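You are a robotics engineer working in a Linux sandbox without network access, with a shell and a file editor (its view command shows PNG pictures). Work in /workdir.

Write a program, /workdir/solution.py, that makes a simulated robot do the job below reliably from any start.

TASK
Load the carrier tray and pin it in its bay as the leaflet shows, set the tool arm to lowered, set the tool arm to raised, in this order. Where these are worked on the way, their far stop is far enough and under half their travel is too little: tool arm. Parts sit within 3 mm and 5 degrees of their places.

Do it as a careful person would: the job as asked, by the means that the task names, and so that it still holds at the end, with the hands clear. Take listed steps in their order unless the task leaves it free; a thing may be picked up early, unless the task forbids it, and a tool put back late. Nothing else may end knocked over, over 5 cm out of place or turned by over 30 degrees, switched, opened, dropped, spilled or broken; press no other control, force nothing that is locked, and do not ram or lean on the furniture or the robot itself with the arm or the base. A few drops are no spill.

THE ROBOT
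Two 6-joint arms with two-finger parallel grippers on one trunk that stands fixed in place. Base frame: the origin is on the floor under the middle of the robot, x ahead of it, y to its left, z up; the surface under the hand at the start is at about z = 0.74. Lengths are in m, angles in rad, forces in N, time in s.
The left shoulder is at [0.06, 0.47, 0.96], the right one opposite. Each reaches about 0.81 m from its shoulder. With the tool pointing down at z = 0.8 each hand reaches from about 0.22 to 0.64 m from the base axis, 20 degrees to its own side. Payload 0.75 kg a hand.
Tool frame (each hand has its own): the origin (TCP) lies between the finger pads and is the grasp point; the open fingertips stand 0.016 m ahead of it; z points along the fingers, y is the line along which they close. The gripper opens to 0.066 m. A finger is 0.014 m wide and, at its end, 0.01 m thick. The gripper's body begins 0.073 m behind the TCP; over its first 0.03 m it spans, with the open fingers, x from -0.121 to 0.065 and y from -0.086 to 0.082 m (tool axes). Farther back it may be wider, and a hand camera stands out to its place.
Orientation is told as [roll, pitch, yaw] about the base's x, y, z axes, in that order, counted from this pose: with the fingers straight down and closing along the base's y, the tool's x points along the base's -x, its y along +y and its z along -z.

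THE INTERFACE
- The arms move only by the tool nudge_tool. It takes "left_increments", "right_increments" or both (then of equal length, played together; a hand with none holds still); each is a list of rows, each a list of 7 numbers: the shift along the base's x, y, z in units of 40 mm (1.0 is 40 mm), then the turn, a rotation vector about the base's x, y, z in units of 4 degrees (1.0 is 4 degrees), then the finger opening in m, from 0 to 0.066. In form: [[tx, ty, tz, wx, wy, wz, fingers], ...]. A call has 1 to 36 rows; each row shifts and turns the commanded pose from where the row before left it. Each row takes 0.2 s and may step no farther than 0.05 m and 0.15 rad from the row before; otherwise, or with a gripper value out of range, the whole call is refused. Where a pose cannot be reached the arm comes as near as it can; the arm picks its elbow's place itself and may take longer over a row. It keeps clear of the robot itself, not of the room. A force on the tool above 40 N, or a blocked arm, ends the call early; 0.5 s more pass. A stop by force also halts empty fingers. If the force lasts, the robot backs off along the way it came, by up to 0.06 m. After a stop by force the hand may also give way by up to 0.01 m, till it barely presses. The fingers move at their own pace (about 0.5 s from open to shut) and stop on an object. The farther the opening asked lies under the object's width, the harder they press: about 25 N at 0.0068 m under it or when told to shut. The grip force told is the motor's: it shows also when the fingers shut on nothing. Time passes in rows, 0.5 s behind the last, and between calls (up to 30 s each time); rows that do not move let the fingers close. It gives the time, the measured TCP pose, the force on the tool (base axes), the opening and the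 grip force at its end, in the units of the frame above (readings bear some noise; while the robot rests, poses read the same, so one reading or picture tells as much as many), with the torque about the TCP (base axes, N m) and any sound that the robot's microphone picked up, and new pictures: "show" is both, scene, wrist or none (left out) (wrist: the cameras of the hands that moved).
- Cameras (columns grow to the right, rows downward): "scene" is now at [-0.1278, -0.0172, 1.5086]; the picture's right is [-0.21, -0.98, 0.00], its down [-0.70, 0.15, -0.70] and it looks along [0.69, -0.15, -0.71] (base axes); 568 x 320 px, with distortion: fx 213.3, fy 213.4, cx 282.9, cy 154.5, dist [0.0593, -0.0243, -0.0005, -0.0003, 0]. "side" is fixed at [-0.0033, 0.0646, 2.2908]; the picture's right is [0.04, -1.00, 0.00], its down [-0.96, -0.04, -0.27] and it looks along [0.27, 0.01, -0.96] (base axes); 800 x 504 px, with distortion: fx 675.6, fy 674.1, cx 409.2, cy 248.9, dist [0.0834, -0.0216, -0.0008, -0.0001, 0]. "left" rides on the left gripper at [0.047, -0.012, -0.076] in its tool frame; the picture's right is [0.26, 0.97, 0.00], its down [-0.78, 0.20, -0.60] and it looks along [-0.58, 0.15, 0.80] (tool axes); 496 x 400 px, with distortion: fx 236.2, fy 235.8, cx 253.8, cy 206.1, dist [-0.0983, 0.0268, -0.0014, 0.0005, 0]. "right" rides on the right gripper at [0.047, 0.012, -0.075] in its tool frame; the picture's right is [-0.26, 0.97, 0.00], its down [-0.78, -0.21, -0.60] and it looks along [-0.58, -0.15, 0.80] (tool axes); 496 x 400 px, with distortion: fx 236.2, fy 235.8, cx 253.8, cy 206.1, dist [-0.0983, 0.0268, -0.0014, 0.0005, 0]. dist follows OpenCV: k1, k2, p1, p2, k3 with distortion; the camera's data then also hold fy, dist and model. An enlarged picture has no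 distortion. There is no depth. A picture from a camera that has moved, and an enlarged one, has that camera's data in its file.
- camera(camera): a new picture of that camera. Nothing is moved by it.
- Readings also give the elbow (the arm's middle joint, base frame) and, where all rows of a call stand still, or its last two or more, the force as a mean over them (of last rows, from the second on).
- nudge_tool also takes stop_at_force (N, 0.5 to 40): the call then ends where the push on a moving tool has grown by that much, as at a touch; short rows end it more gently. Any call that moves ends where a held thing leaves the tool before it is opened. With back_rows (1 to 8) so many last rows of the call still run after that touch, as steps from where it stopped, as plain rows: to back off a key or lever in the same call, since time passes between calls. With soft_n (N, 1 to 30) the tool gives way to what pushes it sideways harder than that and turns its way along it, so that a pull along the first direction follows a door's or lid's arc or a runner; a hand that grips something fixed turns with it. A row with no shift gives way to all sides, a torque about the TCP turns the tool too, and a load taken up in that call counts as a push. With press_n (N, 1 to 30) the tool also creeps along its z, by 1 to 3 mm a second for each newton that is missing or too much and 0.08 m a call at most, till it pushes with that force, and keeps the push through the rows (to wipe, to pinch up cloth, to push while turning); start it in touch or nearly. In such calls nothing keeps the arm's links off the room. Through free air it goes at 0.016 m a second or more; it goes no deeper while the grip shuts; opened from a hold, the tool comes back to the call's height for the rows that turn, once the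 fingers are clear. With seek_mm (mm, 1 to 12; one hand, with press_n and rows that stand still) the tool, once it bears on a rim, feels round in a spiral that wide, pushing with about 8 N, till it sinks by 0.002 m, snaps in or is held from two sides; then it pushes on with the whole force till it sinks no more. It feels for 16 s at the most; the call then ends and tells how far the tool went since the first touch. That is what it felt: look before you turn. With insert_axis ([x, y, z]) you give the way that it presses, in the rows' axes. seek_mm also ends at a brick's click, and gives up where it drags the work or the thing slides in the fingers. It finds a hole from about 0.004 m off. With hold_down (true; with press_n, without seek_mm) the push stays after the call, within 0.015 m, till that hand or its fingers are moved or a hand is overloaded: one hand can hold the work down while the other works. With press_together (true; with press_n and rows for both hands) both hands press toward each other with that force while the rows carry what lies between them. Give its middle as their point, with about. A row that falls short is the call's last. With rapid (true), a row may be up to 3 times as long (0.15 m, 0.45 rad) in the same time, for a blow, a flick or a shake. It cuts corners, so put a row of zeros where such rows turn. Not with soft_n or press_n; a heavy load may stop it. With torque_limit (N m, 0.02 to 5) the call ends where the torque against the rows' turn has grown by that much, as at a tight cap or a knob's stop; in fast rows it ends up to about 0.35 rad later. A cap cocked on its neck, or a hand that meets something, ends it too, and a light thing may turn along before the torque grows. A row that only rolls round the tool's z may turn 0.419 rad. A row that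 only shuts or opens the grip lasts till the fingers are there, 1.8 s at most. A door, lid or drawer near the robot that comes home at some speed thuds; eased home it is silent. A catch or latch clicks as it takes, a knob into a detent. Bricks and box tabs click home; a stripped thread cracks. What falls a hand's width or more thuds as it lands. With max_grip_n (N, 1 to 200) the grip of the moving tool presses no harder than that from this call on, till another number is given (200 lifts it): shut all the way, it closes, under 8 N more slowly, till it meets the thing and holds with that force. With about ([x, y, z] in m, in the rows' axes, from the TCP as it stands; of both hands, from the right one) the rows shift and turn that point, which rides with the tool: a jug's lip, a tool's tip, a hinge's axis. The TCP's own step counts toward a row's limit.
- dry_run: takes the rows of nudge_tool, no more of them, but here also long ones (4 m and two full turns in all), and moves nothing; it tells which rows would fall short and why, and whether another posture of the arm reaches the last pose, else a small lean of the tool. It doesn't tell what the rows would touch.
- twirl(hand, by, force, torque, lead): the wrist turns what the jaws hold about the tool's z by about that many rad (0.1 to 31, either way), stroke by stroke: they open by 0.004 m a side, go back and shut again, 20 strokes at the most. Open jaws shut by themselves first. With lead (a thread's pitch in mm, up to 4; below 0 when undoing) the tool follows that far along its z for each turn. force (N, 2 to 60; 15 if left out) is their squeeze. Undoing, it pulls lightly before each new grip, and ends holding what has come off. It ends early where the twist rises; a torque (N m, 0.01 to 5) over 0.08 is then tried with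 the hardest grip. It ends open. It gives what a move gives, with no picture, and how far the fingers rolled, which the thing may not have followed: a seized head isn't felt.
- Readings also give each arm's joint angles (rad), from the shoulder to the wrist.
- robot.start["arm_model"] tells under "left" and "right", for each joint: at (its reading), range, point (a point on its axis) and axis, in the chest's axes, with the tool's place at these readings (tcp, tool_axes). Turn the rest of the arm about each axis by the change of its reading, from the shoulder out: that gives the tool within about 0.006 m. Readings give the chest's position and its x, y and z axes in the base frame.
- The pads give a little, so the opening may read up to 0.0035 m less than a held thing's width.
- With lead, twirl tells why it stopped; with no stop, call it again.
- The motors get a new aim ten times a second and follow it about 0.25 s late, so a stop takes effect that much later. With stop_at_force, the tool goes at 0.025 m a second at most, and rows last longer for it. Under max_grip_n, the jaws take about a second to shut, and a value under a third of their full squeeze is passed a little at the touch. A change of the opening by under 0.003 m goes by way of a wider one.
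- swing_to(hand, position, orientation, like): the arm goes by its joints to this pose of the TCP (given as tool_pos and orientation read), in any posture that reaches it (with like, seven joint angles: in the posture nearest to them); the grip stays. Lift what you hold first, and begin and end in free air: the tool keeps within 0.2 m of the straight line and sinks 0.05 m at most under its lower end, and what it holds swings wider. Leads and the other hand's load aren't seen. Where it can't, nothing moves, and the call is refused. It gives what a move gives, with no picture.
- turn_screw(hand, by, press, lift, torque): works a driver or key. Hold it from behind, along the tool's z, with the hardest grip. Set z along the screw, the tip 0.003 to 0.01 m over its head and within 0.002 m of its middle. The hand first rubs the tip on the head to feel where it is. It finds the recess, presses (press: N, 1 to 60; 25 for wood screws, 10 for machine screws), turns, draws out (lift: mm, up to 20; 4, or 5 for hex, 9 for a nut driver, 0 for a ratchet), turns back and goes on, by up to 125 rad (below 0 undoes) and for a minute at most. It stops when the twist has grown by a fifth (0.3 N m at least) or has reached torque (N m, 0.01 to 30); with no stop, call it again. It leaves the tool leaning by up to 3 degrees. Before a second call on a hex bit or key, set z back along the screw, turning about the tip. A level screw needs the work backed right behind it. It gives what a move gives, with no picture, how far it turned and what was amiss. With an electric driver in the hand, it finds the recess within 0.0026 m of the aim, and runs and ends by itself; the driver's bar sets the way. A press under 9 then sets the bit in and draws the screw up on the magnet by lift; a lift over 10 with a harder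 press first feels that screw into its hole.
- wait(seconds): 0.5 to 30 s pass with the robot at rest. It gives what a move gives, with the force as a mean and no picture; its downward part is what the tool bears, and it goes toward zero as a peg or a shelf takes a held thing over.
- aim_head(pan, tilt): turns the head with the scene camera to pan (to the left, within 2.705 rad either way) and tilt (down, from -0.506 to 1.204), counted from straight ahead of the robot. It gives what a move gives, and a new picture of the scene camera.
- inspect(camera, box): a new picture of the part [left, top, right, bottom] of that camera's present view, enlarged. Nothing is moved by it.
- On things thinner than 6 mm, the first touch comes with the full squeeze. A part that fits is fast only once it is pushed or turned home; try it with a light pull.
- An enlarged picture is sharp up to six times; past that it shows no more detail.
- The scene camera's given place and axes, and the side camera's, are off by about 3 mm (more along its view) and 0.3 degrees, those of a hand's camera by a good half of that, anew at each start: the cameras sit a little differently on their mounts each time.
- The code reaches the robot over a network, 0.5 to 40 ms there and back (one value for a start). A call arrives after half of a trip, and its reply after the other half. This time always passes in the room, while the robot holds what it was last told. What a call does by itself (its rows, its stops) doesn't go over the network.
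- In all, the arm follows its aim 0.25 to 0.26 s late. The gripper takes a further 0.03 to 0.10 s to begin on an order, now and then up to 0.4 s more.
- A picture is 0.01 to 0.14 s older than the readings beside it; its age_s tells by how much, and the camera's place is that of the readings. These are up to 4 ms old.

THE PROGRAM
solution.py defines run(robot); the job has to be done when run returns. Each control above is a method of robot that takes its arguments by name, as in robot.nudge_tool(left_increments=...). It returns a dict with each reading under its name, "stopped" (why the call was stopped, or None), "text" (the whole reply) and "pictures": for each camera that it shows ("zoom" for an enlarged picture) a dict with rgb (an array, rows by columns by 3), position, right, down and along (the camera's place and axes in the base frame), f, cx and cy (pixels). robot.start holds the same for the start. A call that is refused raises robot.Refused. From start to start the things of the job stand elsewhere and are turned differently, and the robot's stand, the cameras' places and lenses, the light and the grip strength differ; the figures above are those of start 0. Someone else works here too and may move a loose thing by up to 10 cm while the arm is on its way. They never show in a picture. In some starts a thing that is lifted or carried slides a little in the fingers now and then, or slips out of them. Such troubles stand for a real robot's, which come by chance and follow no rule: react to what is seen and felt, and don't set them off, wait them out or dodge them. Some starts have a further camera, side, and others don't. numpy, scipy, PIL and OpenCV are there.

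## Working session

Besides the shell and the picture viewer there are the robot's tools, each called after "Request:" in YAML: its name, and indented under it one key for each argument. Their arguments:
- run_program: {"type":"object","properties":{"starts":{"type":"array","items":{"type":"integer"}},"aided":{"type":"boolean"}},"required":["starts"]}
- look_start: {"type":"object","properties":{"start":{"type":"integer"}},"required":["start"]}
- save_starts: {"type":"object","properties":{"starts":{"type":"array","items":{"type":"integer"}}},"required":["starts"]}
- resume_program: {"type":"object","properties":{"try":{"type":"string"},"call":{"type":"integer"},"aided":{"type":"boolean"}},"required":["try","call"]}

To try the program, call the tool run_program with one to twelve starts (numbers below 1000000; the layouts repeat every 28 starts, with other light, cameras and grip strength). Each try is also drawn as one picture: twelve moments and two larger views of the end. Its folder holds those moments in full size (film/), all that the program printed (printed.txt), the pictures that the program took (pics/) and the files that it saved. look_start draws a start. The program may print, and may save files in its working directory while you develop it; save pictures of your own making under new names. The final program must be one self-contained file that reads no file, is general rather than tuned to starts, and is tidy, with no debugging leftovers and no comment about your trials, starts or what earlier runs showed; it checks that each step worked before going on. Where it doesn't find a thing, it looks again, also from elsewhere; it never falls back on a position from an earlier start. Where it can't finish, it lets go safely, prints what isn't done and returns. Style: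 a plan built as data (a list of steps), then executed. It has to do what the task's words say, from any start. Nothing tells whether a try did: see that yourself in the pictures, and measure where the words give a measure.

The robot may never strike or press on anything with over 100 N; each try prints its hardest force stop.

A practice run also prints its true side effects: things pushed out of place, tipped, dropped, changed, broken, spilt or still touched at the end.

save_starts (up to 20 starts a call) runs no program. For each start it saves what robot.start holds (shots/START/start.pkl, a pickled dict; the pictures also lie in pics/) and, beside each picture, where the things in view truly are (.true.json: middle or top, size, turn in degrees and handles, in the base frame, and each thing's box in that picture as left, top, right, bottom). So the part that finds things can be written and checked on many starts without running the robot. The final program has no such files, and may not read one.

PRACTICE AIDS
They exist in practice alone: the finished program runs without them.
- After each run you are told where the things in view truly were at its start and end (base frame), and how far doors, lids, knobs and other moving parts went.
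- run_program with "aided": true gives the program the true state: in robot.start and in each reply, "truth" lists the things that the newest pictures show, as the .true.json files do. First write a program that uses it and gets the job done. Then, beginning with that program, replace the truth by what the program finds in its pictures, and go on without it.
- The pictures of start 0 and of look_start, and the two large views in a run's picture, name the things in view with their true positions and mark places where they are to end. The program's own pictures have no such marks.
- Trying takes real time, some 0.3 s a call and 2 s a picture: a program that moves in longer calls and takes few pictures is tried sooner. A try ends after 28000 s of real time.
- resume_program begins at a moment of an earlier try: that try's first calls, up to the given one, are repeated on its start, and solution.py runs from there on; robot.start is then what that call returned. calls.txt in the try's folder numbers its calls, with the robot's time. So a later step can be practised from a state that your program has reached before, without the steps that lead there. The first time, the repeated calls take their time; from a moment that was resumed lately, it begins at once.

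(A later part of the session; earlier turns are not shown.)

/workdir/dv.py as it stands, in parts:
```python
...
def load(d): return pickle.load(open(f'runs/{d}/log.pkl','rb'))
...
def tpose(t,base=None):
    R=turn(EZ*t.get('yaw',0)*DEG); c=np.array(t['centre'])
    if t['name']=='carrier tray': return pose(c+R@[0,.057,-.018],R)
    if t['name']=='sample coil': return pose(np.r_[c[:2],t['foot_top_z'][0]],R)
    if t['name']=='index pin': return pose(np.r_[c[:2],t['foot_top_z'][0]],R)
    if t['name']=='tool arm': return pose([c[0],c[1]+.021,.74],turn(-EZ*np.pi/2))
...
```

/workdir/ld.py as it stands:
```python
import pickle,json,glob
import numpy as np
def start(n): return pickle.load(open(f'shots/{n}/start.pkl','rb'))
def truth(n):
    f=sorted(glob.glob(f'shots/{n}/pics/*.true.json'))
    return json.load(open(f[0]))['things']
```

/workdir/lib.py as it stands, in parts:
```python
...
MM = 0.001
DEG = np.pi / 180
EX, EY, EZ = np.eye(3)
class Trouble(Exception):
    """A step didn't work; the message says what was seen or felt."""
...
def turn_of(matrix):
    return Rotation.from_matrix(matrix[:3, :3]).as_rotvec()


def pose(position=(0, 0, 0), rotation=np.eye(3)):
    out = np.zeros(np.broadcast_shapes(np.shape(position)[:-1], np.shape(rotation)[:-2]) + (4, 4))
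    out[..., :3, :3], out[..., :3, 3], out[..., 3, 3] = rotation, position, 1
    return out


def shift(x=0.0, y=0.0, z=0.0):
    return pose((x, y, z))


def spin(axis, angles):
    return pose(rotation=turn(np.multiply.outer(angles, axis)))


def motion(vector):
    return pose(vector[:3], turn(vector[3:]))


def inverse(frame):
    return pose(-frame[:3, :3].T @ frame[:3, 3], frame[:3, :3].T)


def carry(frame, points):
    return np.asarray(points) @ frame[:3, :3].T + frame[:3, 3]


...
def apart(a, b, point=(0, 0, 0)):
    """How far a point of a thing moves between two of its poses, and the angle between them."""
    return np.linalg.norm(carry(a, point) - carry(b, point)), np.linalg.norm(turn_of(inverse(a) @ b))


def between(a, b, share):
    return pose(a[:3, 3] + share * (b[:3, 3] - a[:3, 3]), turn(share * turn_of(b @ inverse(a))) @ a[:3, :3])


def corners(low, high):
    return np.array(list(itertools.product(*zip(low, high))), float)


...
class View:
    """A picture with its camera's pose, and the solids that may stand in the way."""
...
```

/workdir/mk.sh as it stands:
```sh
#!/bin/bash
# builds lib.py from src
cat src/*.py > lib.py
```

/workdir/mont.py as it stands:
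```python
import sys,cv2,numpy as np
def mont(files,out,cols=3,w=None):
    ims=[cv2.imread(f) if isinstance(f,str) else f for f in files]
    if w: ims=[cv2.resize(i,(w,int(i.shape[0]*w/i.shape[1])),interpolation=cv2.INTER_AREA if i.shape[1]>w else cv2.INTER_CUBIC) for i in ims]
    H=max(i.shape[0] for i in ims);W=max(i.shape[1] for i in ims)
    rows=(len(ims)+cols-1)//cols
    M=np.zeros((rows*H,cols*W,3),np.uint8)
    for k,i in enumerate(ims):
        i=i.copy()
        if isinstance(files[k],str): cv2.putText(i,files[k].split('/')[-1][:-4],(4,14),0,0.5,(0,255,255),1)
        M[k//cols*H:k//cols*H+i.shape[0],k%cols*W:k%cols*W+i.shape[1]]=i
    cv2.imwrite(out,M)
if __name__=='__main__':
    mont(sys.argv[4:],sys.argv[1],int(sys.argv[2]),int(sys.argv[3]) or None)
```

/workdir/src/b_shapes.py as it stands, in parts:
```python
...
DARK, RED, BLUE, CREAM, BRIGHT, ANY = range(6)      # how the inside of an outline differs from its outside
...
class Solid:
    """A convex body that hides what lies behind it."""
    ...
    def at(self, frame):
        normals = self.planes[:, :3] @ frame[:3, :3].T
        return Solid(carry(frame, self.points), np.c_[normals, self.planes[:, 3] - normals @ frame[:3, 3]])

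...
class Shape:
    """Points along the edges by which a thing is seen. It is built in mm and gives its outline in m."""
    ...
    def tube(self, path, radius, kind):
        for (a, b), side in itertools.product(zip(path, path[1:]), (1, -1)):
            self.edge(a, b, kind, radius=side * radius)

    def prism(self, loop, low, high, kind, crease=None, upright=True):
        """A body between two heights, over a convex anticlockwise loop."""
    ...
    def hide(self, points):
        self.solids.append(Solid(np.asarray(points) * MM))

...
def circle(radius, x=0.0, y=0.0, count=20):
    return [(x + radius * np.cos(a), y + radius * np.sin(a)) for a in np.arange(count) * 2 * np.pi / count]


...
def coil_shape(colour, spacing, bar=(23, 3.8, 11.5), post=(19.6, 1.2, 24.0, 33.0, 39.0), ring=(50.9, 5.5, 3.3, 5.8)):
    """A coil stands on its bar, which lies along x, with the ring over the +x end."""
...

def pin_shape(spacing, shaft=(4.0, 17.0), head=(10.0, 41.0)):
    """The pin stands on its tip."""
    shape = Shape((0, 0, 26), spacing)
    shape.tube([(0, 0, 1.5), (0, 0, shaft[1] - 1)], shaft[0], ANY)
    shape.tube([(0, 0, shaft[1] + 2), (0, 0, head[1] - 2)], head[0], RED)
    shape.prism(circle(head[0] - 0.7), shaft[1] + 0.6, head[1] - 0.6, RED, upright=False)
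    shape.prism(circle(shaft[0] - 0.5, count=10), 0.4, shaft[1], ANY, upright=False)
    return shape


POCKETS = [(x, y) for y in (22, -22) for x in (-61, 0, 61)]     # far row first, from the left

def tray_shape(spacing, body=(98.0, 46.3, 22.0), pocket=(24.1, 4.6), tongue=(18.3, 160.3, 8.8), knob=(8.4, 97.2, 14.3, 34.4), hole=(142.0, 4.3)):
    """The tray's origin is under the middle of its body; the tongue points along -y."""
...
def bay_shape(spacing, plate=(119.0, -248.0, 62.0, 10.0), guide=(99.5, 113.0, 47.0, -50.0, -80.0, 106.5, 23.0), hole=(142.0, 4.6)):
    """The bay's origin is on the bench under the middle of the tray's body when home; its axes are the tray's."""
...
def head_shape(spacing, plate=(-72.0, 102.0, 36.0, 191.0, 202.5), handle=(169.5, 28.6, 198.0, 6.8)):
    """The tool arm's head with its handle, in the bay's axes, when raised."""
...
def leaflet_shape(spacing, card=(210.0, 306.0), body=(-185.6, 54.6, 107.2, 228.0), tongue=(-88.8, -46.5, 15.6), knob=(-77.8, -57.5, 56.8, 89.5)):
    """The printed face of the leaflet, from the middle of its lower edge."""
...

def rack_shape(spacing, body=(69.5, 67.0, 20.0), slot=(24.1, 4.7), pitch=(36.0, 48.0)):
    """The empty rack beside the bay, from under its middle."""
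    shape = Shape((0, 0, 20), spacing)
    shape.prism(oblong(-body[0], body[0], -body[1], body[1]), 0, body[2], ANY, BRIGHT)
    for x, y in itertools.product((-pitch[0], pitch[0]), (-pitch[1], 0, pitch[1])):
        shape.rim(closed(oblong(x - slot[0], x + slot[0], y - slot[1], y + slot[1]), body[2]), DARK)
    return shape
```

View /workdir/pics/m.png

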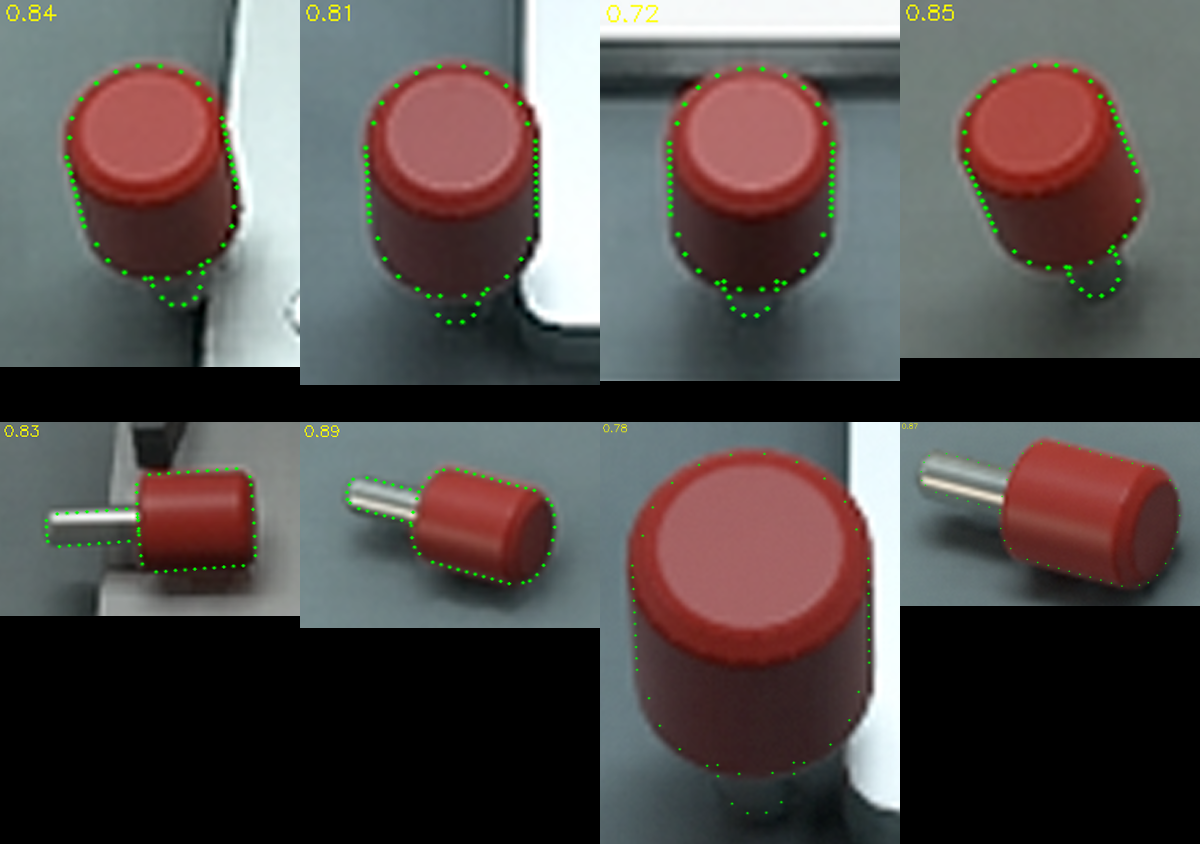

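```bash
cd /workdir; python - <<'E'
s=open('src/b_shapes.py').read()
s=s.replace("body=(69.5, 67.0, 20.0), slot=(24.1, 4.7)","body=(70.0, 67.8, 20.0), slot=(24.1, 4.4)")
a=s.index("def pin_shape"); b=s.index("POCKETS =")
s=s[:a]+'''def pin_shape(spacing, shaft=(3.7, 17.2), head=(9.8, 38.6, 7.7, 41.0)):
    """The pin stands on its tip."""
    shape = Shape((0, 0, 26), spacing)
    shape.tube([(0, 0, 1.5), (0, 0, shaft[1] - 1)], shaft[0], ANY)
    shape.tube([(0, 0, shaft[1] + 2), (0, 0, head[1] - 1)], head[0], RED)
    shape.prism(circle(head[0]), shaft[1] + 0.6, head[1], RED, upright=False)
    shape.prism(circle(head[2], count=14), head[1] - 3, head[3], RED, upright=False)
    shape.prism(circle(shaft[0] - 0.3, count=8), 0.4, shaft[1] + 3, ANY, upright=False)
    shape.hide([(x, y, z) for r, z in ((head[0] - 0.3, head[1]), (head[2] - 0.3, head[3] - 0.2)) for x, y in circle(r)])
    return shape


'''+s[b:]
open('src/b_shapes.py','w').write(s)
E
cat > src/d_arm.py <<'E'


# ---------------------------------------------------------------- the arms

SHOULDER = np.array([0.06, 0.47, 0.96])
UPPER_ARM, CROOK, FOREARM, HAND = 0.30594, 0.1962, 0.3, 0.1997
LOWEST = np.array([-2.0, -1.5, 0.55, -2.97, 0.25, -2.97])       # joint ranges, short of stops and singular postures
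HIGHEST = np.array([2.0, 1.15, 3.0, 2.97, 2.12, 2.97])
LEVERS = np.array([0.6, 0.6, 0.4, 0.25, 0.25, 0.13])            # how far each joint moves the hand, m per rad
POINTING_DOWN = np.diag([-1.0, 1.0, -1.0])
WIDE = 0.066
JOINT_SLOP = 0.0007


def links(side, joints):
    """The forearm's frame at the wrist and the tool's frame, for any number of postures. side is 1 on the left."""
    waist, shoulder, elbow, twist, pitch, roll = np.moveaxis(joints, -1, 0)
    base = pose(SHOULDER * (1, side, 1)) @ spin(EZ, -side * waist)
    wrist = base @ spin(EY, shoulder + CROOK) @ shift(z=UPPER_ARM) @ spin(EY, elbow - CROOK) @ shift(z=FOREARM)
    return wrist, wrist @ spin(EZ, -side * twist) @ spin(EY, pitch) @ spin(EZ, -side * roll) @ shift(z=HAND)


def postures(side, tools):
    """The joint angles for tool frames, with the elbow up; NaN where the wrist is out of reach."""
    x, y, z = np.moveaxis(tools[..., :3, 3] - HAND * tools[..., :3, 2] - SHOULDER * (1, side, 1), -1, 0)
    out, waist = np.hypot(x, y), np.arctan2(y, x)
    cosine = (UPPER_ARM ** 2 + out ** 2 + z ** 2 - FOREARM ** 2) / (2 * UPPER_ARM * np.hypot(out, z))
    upper = np.arctan2(out, z) - np.arccos(cosine.clip(-1, 1))
    fore = np.arctan2(out - UPPER_ARM * np.sin(upper), z - UPPER_ARM * np.cos(upper)) % (2 * np.pi)
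    rest = spin(EY, -fore) @ spin(EZ, -waist) @ tools
    joints = np.stack([-side * waist, upper - CROOK, fore - upper + CROOK,
                       -side * np.arctan2(rest[..., 1, 2], rest[..., 0, 2]), np.arccos(rest[..., 2, 2].clip(-1, 1)),
                       -side * np.arctan2(rest[..., 2, 1], -rest[..., 2, 0])], -1)
    return np.where(cosine[..., None] < 1, joints, np.nan)


def hand_balls(side, opening):
    """Balls (x, y, z, radius) that cover the hand, in the tool's frame."""
    finger = [(2, 11, 5), (3, 2, 5.5), (5.5, -8, 6.5), (9, -20, 8), (12.5, -35, 11), (17, -55, 14)]
    balls = [(a * x, b * (opening / MM / 2 + radius), z, radius) for x, z, radius in finger for a in (1, -1) for b in (1, -1)]
    balls += [(x, y, -87, 22) for x in (-14, 14) for y in (-68, -41, -14, 14, 41, 68)]
    balls += [(50, -12 * side, -84, 22), (-5, 0, -118, 40), (-50, 0, -112, 26), (-92, 0, -116, 42), (0, 0, -160, 42), (0, 0, -200, 42)]
    return np.array(balls) * MM


FOREARM_BALLS = np.array([(0, 0, -back, 45) for back in (55, 110, 165, 220, 280)]) * MM


class Arm:
    """One arm. Its frames are true ones: they allow for the errors of its readings as far as these are known."""

    def __init__(self, robot, name):
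        self.robot, self.name, self.side = robot, name, 1 if name == "left" else -1
        self.errors = np.zeros(15)          # of the joint readings, of the shoulder's place and of the camera's mount
        self.sag, self.drag = np.zeros(6), np.zeros(6)      # learnt additions to the way each joint trails its aim
        self.aim, self.opening = None, WIDE
        self.load, self.hold = None, None   # the thing in the fingers and its pose in the tool's frame
        self.read(robot.start)
        self.mount = inverse(links(self.side, self.joints)[1]) @ View(robot.start["pictures"][name]).frame
        self.parked = postures(self.side, pose((0.22, 0.62 * self.side, 1.12), POINTING_DOWN))

    def read(self, reply):
        joints = np.delete(reply[f"{self.name}_joint angles"], 2)
        places = links(self.side, joints + 1e-4 * np.vstack([np.zeros(6), np.eye(6)]))[1][:, :3, 3]
        self.joints = joints + np.linalg.pinv((places[1:] - places[0]).T / 1e-4) @ (reply[f"{self.name}_tool_pos"] - places[0])
        self.gap, self.force = reply[f"{self.name}_finger_gap"], np.array(reply[f"{self.name}_wrist_force"])

    def frames(self, joints, errors=None):
        errors = self.errors if errors is None else errors
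        return [pose(errors[6:9]) @ frame for frame in links(self.side, joints + errors[:6])]

    def camera(self, joints, errors):
        return self.frames(joints, errors)[1] @ self.mount @ motion(errors[9:])

    @property
    def tool(self):
        return self.frames(self.joints)[1]

    def solve(self, tools):
        joints = postures(self.side, pose(-self.errors[6:9]) @ tools) - self.errors[:6]
        return np.where(((joints > LOWEST - 0.05) & (joints < HIGHEST + 0.05)).all(-1, keepdims=True), joints, np.nan)

    def balls(self, joints, opening, extra=()):
        """The centres and radii of the balls that cover forearm, hand and any extra ones fixed to the tool."""
        hand = np.vstack([hand_balls(self.side, opening), np.reshape(extra, (-1, 4))])
        centres = [balls[:, :3] @ np.swapaxes(frames[..., :3, :3], -1, -2) + frames[..., None, :3, 3]
                   for balls, frames in zip((FOREARM_BALLS, hand), self.frames(joints))]
        return np.concatenate(centres, -2), np.r_[FOREARM_BALLS[:, 3], hand[:, 3]]

    def look(self, solids=()):
        half = max(self.gap / MM / 2 - 0.5, 0)
        finger = np.array([(a * x, half + y, z) for x, thick, z in ((7, 11, 17), (30, 23, -50), (30, 23, -73))
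                           for a in (1, -1) for y in (0, thick)]) * MM
        fingers = [Solid(finger * (1, side, 1)).at(self.tool) for side in (1, -1)]
        picture = self.robot.camera(camera=self.name)["pictures"][self.name]
        return View(picture, self.camera(self.joints, self.errors), fingers + list(solids))

    def lag(self, joints, sense):
        """How far a joint's aim has to lie from it against weight and friction, while it moves in this sense."""
        out = np.sin(joints[1] + CROOK)
        sag = np.array([0, -0.0134 - 0.017 * out, -0.007, 0, 0.002, 0]) + self.sag
        drag = np.array([0.0025, 0.0145 + 0.009 * out, 0.01, 0.0035, 0.004, 0.004]) + self.drag
        return sag + sense * drag.clip(0.0005, 0.04)

    def swing(self, joints):
        """Goes by the joints to a posture. After that the commanded pose is known."""
        joints = joints + self.lag(joints, 0)
        aim = links(self.side, joints)[1]
        orientation = Rotation.from_matrix(aim[:3, :3] @ POINTING_DOWN).as_euler("xyz")
        self.aim = None
        self.heed(self.robot.swing_to(hand=self.name, position=aim[:3, 3].tolist(), orientation=orientation.tolist(),
                                      like=np.insert(joints, 2, 0).tolist()))
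        self.aim = aim

    def heed(self, reply):
        self.read(reply)
        if reply["stopped"]:
            self.aim = None
            raise Trouble(f"the {self.name} arm was stopped: {reply['stopped']}")

    def send(self, rows):
        for first in range(0, len(rows), 36):
            self.heed(self.robot.nudge_tool(**{f"{self.name}_increments": rows[first:first + 36]}))

    def follow(self, path, learn=True):
        """Runs through postures, one a row, with each joint aimed ahead by its lag."""
        if np.isnan(path).any():
            raise Trouble(f"the {self.name} arm can't reach there")
        if self.aim is None:
            self.swing(self.joints)
        rows, trailing, aims = [], self.joints, []
        for joints in path:
            trailing = trailing.clip(joints - JOINT_SLOP, joints + JOINT_SLOP)
            sense = (joints - trailing) / JOINT_SLOP
            aims.append(joints + self.lag(joints, sense))
        aims = [self.aim, *links(self.side, np.array(aims))[1]]
        for before, after in zip(aims, aims[1:]):
            move, twist = after[:3, 3] - before[:3, 3], turn_of(after @ inverse(before))
            parts = int(max(np.linalg.norm(move) / 0.049, np.linalg.norm(twist) / 0.147)) + 1
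            rows += [[*(move / 0.04 / parts).tolist(), *(twist / (4 * DEG) / parts).tolist(), self.opening]] * parts
        self.aim = None
        self.send(rows + [[0] * 6 + [self.opening]])
        self.aim = aims[-1]
        if learn:
            miss = (path[-1] - self.joints).clip(-0.03, 0.03)
            self.sag, self.drag = self.sag + 0.35 * miss, self.drag + 0.2 * sense * miss

    def line(self, stops, pace):
        """The postures along straight lines from the tool's present pose through these, so far apart."""
        path, start = [], self.tool
        for stop in stops:
            distance, angle = apart(start, stop)
            count = int((distance + 0.1 * angle) / pace) + 1
            path += [between(start, stop, (k + 1) / count) for k in range(count)]
            start = stop
        path = self.solve(np.array(path))
        if not np.abs(np.diff(np.vstack([self.joints, path]), axis=0)).max() < 1:
            raise Trouble(f"the {self.name} arm can't go straight there")
        return path

    def go(self, *stops, pace=0.008, within=None, learn=True):
        """Goes straight through tool poses, and corrects the last till the fingertips are within so much of it."""
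        self.follow(self.line(stops, pace), learn)
        for _ in range(3 if within else 0):
            if apart(self.tool, stops[-1], (0, 0, 0.02))[0] > within:
                self.follow(self.line(stops[-1:], pace))

    def grip(self, *openings):
        self.opening = openings[-1]
        self.send([[0] * 6 + [opening] for opening in openings + openings[-1:]])
E
cat > src/e_room.py <<'E'


# ---------------------------------------------------------------- the things, and room to move among them

BENCH = 0.74
PLATE, TRAY_TOP, SEAT = 0.010, 0.022, 0.008     # heights over the bench and over the tray's foot
BITE = 0.016                                    # from the tool's origin to its fingertips
STAND_OFF = 0.055                               # a grasp is looked at from this far back


def blocks(*spans):
    """Boxes from rows of (x0, x1, y0, y1, z0, z1) in mm, each as a frame and half its sizes."""
    return [(pose(span.mean(1)), (span[:, 1] - span[:, 0]) / 2) for span in np.reshape(spans, (-1, 3, 2)) * MM]


def placed(frame, boxes):
    return [(frame @ centre, half) for centre, half in boxes]


def solids_of(boxes):
    return [Solid(corners(-half, half)).at(centre) for centre, half in boxes]


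def clearance(boxes, centres, radii):
    """The least distance between the boxes and each set of balls."""
    frames, halves = np.array([inverse(centre) for centre, _ in boxes], np.float32), np.array([half for _, half in boxes], np.float32)
    flat, beyond = centres.reshape(-1, 3).astype(np.float32), 0
    for axis in range(3):
        beyond = beyond + np.maximum(np.abs(flat @ frames[:, axis, :3].T + frames[:, axis, 3]) - halves[:, axis], 0) ** 2
    return (np.sqrt(beyond.min(1)).reshape(centres.shape[:-1]) - radii).min(-1)


@dataclass(eq=False)
class Grasp:
    frame: np.ndarray       # the tool's pose in the thing's frame
    width: float            # the thing's width between the fingers
    opening: float
    cost: float
    fine: bool              # whether the hand's camera sees the thing well enough to fit it into a hole


def grasp_at(centre, closing, tilt, bite):
    """Fingertips so far past a point, closing along this heading; a positive tilt shows more of the side to the camera."""
    return (pose(np.array(centre) * MM) @ spin(EZ, (closing - 90) * DEG) @ pose(rotation=POINTING_DOWN)
            @ spin(EY, -tilt * DEG) @ shift(z=bite * MM - BITE))


def coil_grasps():
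    for closing, tilt, bite in itertools.product((0, 90, 180, 270), (0, 15, -15, 30, -30, 45, -45, 55, -55, 65, -65, 75, -75), (9, 4, 0)):
        flat = closing % 180 == 0
        yield Grasp(grasp_at((19.6, 0, 53.5), closing, tilt, bite), 0.0065 if flat else 0.017, 0.022 if flat else 0.034,
                    abs(tilt - 5) / 30 + (9 - bite) / 4 + 1.5 * (not flat), flat and bite == 9 and -15 <= tilt <= 30)


def pin_grasps():
    for closing, tilt, bite in itertools.product(range(0, 360, 30), (0, 15, 30, 45, -15, -30, -45), (8, 2)):
        yield Grasp(grasp_at((0, 0, 31), closing, tilt, bite), 0.02, 0.036, abs(tilt - 25) / 25 + (8 - bite) / 6, tilt >= 15)


def knob_grasps():
    for closing, tilt in itertools.product((90, 270), (0, 10, -10, 20, -20, 30, -30)):
        yield Grasp(grasp_at((0, -97, 23), closing, tilt, 9), 0.029, 0.046, abs(tilt) / 20, True)


def handle_grasps():
    for (centre, along), tilt, yaw, flip in itertools.product((((169.5, 0, 198), 90), ((140, -28.6, 198), 0)),
                                                              range(-90, 91, 15), (0, 20, -20, 40, -40), (0, np.pi)):
        frame = grasp_at(centre, along + 90, 0, 16) @ spin(EX, tilt * DEG) @ spin(EY, yaw * DEG) @ spin(EZ, flip)
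        yield Grasp(frame @ shift(z=0.002), 0.0136, 0.036, abs(yaw) / 25 + (90 - abs(tilt)) / 90, True)


@dataclass(eq=False)
class Kind:
    name: str
    shape: Shape            # for measuring
    sketch: Shape           # fewer points, for searching
    boxes: list             # what it fills; the first box is the part that is gripped
    balls: list = ()        # (x, y, z, radius) in mm: what it fills while it is carried
    grasps: list = ()
    rests: list = (np.eye(4),)      # the ways in which it can stand or lie on a level surface


def lying(height, angle):
    return shift(z=height * MM) @ spin(EX, angle * DEG)


COIL_BALLS = [(x, 0, z, 7) for x in (-18, -6, 6, 18) for z in (7, 20, 35)] + [(19.6, 0, 56, 11)]
COILS = {colour: Kind(f"{name} coil", coil_shape(colour, 2), coil_shape(ANY, 4.5),
                      blocks((16, 23, -9, 9, 36, 66), (-23, 23, -4, 4, 0, 40)), COIL_BALLS, list(coil_grasps()),
                      [np.eye(4), lying(3.8, 85), lying(3.8, -85)])
         for colour, name in ((RED, "red"), (DARK, "black"), (BLUE, "blue"))}
PIN = Kind("pin", pin_shape(1.5), pin_shape(3), blocks((-10, 10, -10, 10, 17, 41), (-4, 4, -4, 4, 0, 17)),
           [(0, 0, 5, 5), (0, 0, 24, 12), (0, 0, 34, 12)], list(pin_grasps()), [np.eye(4), lying(10, 90)])
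TRAY = Kind("tray", tray_shape(3.5), tray_shape(14),
            blocks((-9, 9, -112, -82, 9, 36), (-98, 98, -46, 46, 0, 22), (-18, 18, -160, -46, 0, 9)),
            [(x, y, 12, 12) for x in np.linspace(-88, 88, 9) for y in (-36, -12, 12, 36)]
            + [(x, y, 9, 9) for x in (-10, 10) for y in range(-152, -50, 20)], list(knob_grasps()))
HEAD = Kind("tool arm", head_shape(4), head_shape(10),
            blocks((102, 177, -36, 36, 191, 205), (-72, 102, -36, 36, 182, 203), (-68, 68, -28, 28, 166, 182), (-37, 37, -26, 26, 203, 229)),
            grasps=list(handle_grasps()))
BAY = Kind("bay", bay_shape(5), bay_shape(14),
           blocks((-119, 119, -248, 62, 0, 10), (-113, -99, -80, 58, 10, 23), (99, 113, -80, 58, 10, 23), (-113, 113, 47, 58, 10, 23),
                  (-68, 68, 62, 160, 0, 18), (-207, -158, -233, -200, 0, 16)))
TOWER = blocks((-40, 40, 85, 130, 0, 370), (-46, 46, -40, 130, 298, 370), (-72, -46, -36, 36, 298, 370), (-22, 32, -22, 30, 203, 495))
RACK = Kind("rack", rack_shape(4), rack_shape(12), blocks((-70, 70, -68, 68, 0, 21)))
LEAFLET = Kind("leaflet", leaflet_shape(8), leaflet_shape(20), blocks((-212, 212, -3, 308, -70, 3)),
               rests=[spin(EX, 60 * DEG)])
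SURROUNDINGS = blocks((-75, 1500, -1500, 1500, 500, 740), (-300, 165, -600, 600, 500, 840), (-300, 60, -300, 300, 840, 1700),
                      (-30, 150, 380, 560, 840, 1010), (-30, 150, -560, -380, 840, 1010))
BACK_OF_BENCH = blocks((-900, 900, 165, 900, 0, 600))


@dataclass(eq=False)
class Thing:
    kind: Kind
    frame: np.ndarray

    @property
    def boxes(self):
        return placed(self.frame, self.kind.boxes)

    @property
    def middle(self):
        return carry(self.frame, self.kind.shape.middle)


def carried(balls, frame):
    balls = np.array(balls, float) * MM
    return np.c_[carry(frame, balls[:, :3]), balls[:, 3]]


def efforts(arm, tools, lift, opening=None, boxes=None):
    """What it costs to grip at these tool poses, coming from behind and lifting so far; infinite where it can't be done."""
    joints = arm.solve(np.stack([tools, tools @ shift(z=-STAND_OFF / 2), tools @ shift(z=-STAND_OFF), shift(z=lift) @ tools], -3))
    room = np.minimum(joints - LOWEST, HIGHEST - joints).min(-2)
    costs = (np.maximum(1 - room / (0.3, 0.2, 0.4, 0.2, 0.35, 0.2), 0) ** 2).sum(-1) + 0.15 * np.abs(joints[..., 0, 3])
    costs[~((room > 0).all(-1) & (np.ptp(joints, axis=-2).max(-1) < 0.9))] = np.inf
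    able = np.isfinite(costs)
    if boxes and able.any():
        gaps = clearance(boxes, *arm.balls(joints[able], opening)).min(-1)
        costs[able] += np.where(gaps > 0.0012, np.maximum(0.012 - gaps, 0) / 0.005, np.inf)
    return costs


class Router:
    """Finds ways through the air for an arm with what it carries."""

    def __init__(self, arm, boxes, opening, extra=()):
        self.arm, self.boxes, self.opening, self.extra = arm, boxes, opening, extra

    def gaps(self, path):
        return clearance(self.boxes, *self.arm.balls(np.asarray(path), self.opening, self.extra))

    def cost(self, path, least):
        """A way's length, plus a charge for passing near things; infinite if it comes nearer than the least."""
        steps = np.linalg.norm(np.diff(path, axis=0) * LEVERS, axis=1)
        if not steps.max() < 0.05:
            return np.inf
        gaps = self.gaps(path)
        return np.inf if gaps.min() < least else steps @ (1 + 30 * np.maximum(1 - gaps[1:] / 0.03, 0) ** 2)

    def retreats(self, joints):
        tool = self.arm.frames(joints)[1]
        moves = [(0, 0, 0.04), (0, 0, 0.09), (0, 0, 0.16), (-0.07, 0, 0.015), (-0.08, 0, 0.08), (-0.16, 0, 0.08), (0, 0.08, 0.03),
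                 (0, -0.08, 0.03), (-0.1, 0.12 * self.arm.side, 0.14), -0.06 * tool[:3, 2], -0.13 * tool[:3, 2]]
        return [joints] + [other for other in self.arm.solve(pose(np.array(moves)) @ tool) if np.abs(other - joints).max() < 1.2]

    def by_joints(self, start, goal):
        """The cheapest way of a few legs, each straight in the joints, or None."""
        def length(a, b):
            return np.linalg.norm((b - a) * LEVERS)

        def leg(a, b):
            return np.linspace(a, b, int(length(a, b) / 0.007) + 2)

        def leg_cost(a, b):
            key = a.tobytes() + b.tobytes()
            if key not in known:
                known[key] = self.cost(leg(a, b), least)
            return known[key]

        if np.isnan([start, goal]).any():
            return None
        known, least = {}, min(0.004, self.gaps([start, goal]).min() - 0.001)
        hub = postures(self.arm.side, pose((0.27, 0.26 * self.arm.side, 0.98), POINTING_DOWN))
        hub[5] = (start[5] + goal[5]) / 2
        ways = [[start, a, *middle, b, goal] for a in self.retreats(start) for b in self.retreats(goal) for middle in ([], [hub])]
        bounds = [leg_cost(*way[:2]) + sum(map(length, way[1:-2], way[2:-1])) + leg_cost(*way[-2:]) for way in ways]
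        best, lowest = None, np.inf
        for k in np.argsort(bounds)[:80]:
            if bounds[k] + 0.1 < lowest:
                cost = sum(map(leg_cost, ways[k], ways[k][1:]))
                best, lowest = (ways[k], cost) if cost < lowest else (best, lowest)
        return best and np.vstack([leg(a, b) for a, b in zip(best, best[1:])])

    def paced(self, path, fastest):
        """Picks a posture for each row, closer together near things and near the ends."""
        run = np.r_[0, np.linalg.norm(np.diff(path, axis=0) * LEVERS, axis=1).cumsum()]
        pace = np.minimum(0.008 + 0.5 * self.gaps(path).clip(0), 0.008 + 0.5 * np.minimum(run, run[-1] - run)).clip(0, fastest)
        rows = np.r_[0, (np.diff(run) / pace[1:]).cumsum()]
        marks = np.linspace(0, rows[-1], int(rows[-1]) + 2)[1:]
        return np.array([np.interp(marks, rows, column) for column in path.T]).T
E
./mk.sh; cat > t13.py <<'E'
from dv import *
import ld,kin,time,glob,json
def items(n):
    A={}
    for f in glob.glob(f'shots/{n}/pics/*.true.json'):
        for t in json.load(open(f))['things']: A[(t['name'],tuple(t['centre']))]=t
    return list(A.values())
class R: pass
if __name__=='__main__':
  for n in range(40):
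    r=R(); r.start=ld.start(n); out=[]
    B=tpose([t for t in items(n) if t['name']=='tool arm'][0])
    boxes=placed(B,BAY.boxes+HEAD.boxes+TOWER)
    for h in('left','right'):
        a=Arm(r,h); assert abs(a.solve(a.tool)-a.joints).max()<1e-6 and abs(a.tool-kin.read(r.start,h)).max()<.005
        g=Router(a,boxes,WIDE).gaps(np.linspace(a.joints,a.parked,50)); out.append((a.tool[:3,3],round(g[0]*1000),round(g.min()*1000)))
    print(n,out) if min(o[2] for o in out)<45 or n<4 else 0
  print(a.mount,Router(a,SURROUNDINGS,WIDE).gaps([a.parked]))
E
timeout 100 python t13.py
```

```text
0 [(array([0.34, 0.09, 1.04]), 16, 16), (array([ 0.31, -0.16,  1.1 ]), 110, 110)]
1 [(array([0.4 , 0.47, 1.07]), 415, 415), (array([ 0.35, -0.37,  1.08]), 172, 172)]
2 [(array([0.29, 0.03, 1.07]), 115, 96), (array([ 0.3 , -0.19,  1.11]), 130, 130)]
3 [(array([0.29, 0.03, 1.06]), 60, 36), (array([ 0.35, -0.28,  1.11]), 190, 190)]
15 [(array([0.34, 0.1 , 1.04]), 52, 40), (array([ 0.34, -0.24,  1.08]), 220, 220)]
16 [(array([0.34, 0.11, 1.04]), 55, 44), (array([ 0.35, -0.23,  1.04]), 195, 195)]
18 [(array([0.28, 0.06, 1.04]), 57, 40), (array([ 0.27, -0.23,  1.17]), 196, 196)]
21 [(array([0.34, 0.1 , 1.04]), 52, 41), (array([ 0.3 , -0.18,  1.12]), 202, 202)]
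28 [(array([0.34, 0.1 , 1.04]), 21, 21), (array([ 0.32, -0.15,  1.04]), 84, 84)]
31 [(array([0.29, 0.04, 1.04]), 56, 36), (array([ 0.34, -0.32,  1.14]), 231, 231)]
33 [(array([0.29, 0.05, 1.04]), 56, 36), (array([ 0.34, -0.25,  1.09]), 164, 164)]
35 [(array([0.29, 0.03, 1.04]), 53, 30), (array([ 0.4 , -0.26,  1.04]), 114, 114)]
37 [(array([0.34, 0.1 , 1.04]), 53, 43), (array([ 0.33, -0.12,  1.04]), 118, 118)]
39 [(array([0.29, 0.02, 1.07]), 59, 26), (array([ 0.29, -0.21,  1.11]), 159, 159)]
[[-0.26 -0.78 -0.58  0.05]
 [ 0.97 -0.21 -0.15  0.01]
 [-0.   -0.6   0.8  -0.07]
 [ 0.    0.    0.    1.  ]] [0.09]
```

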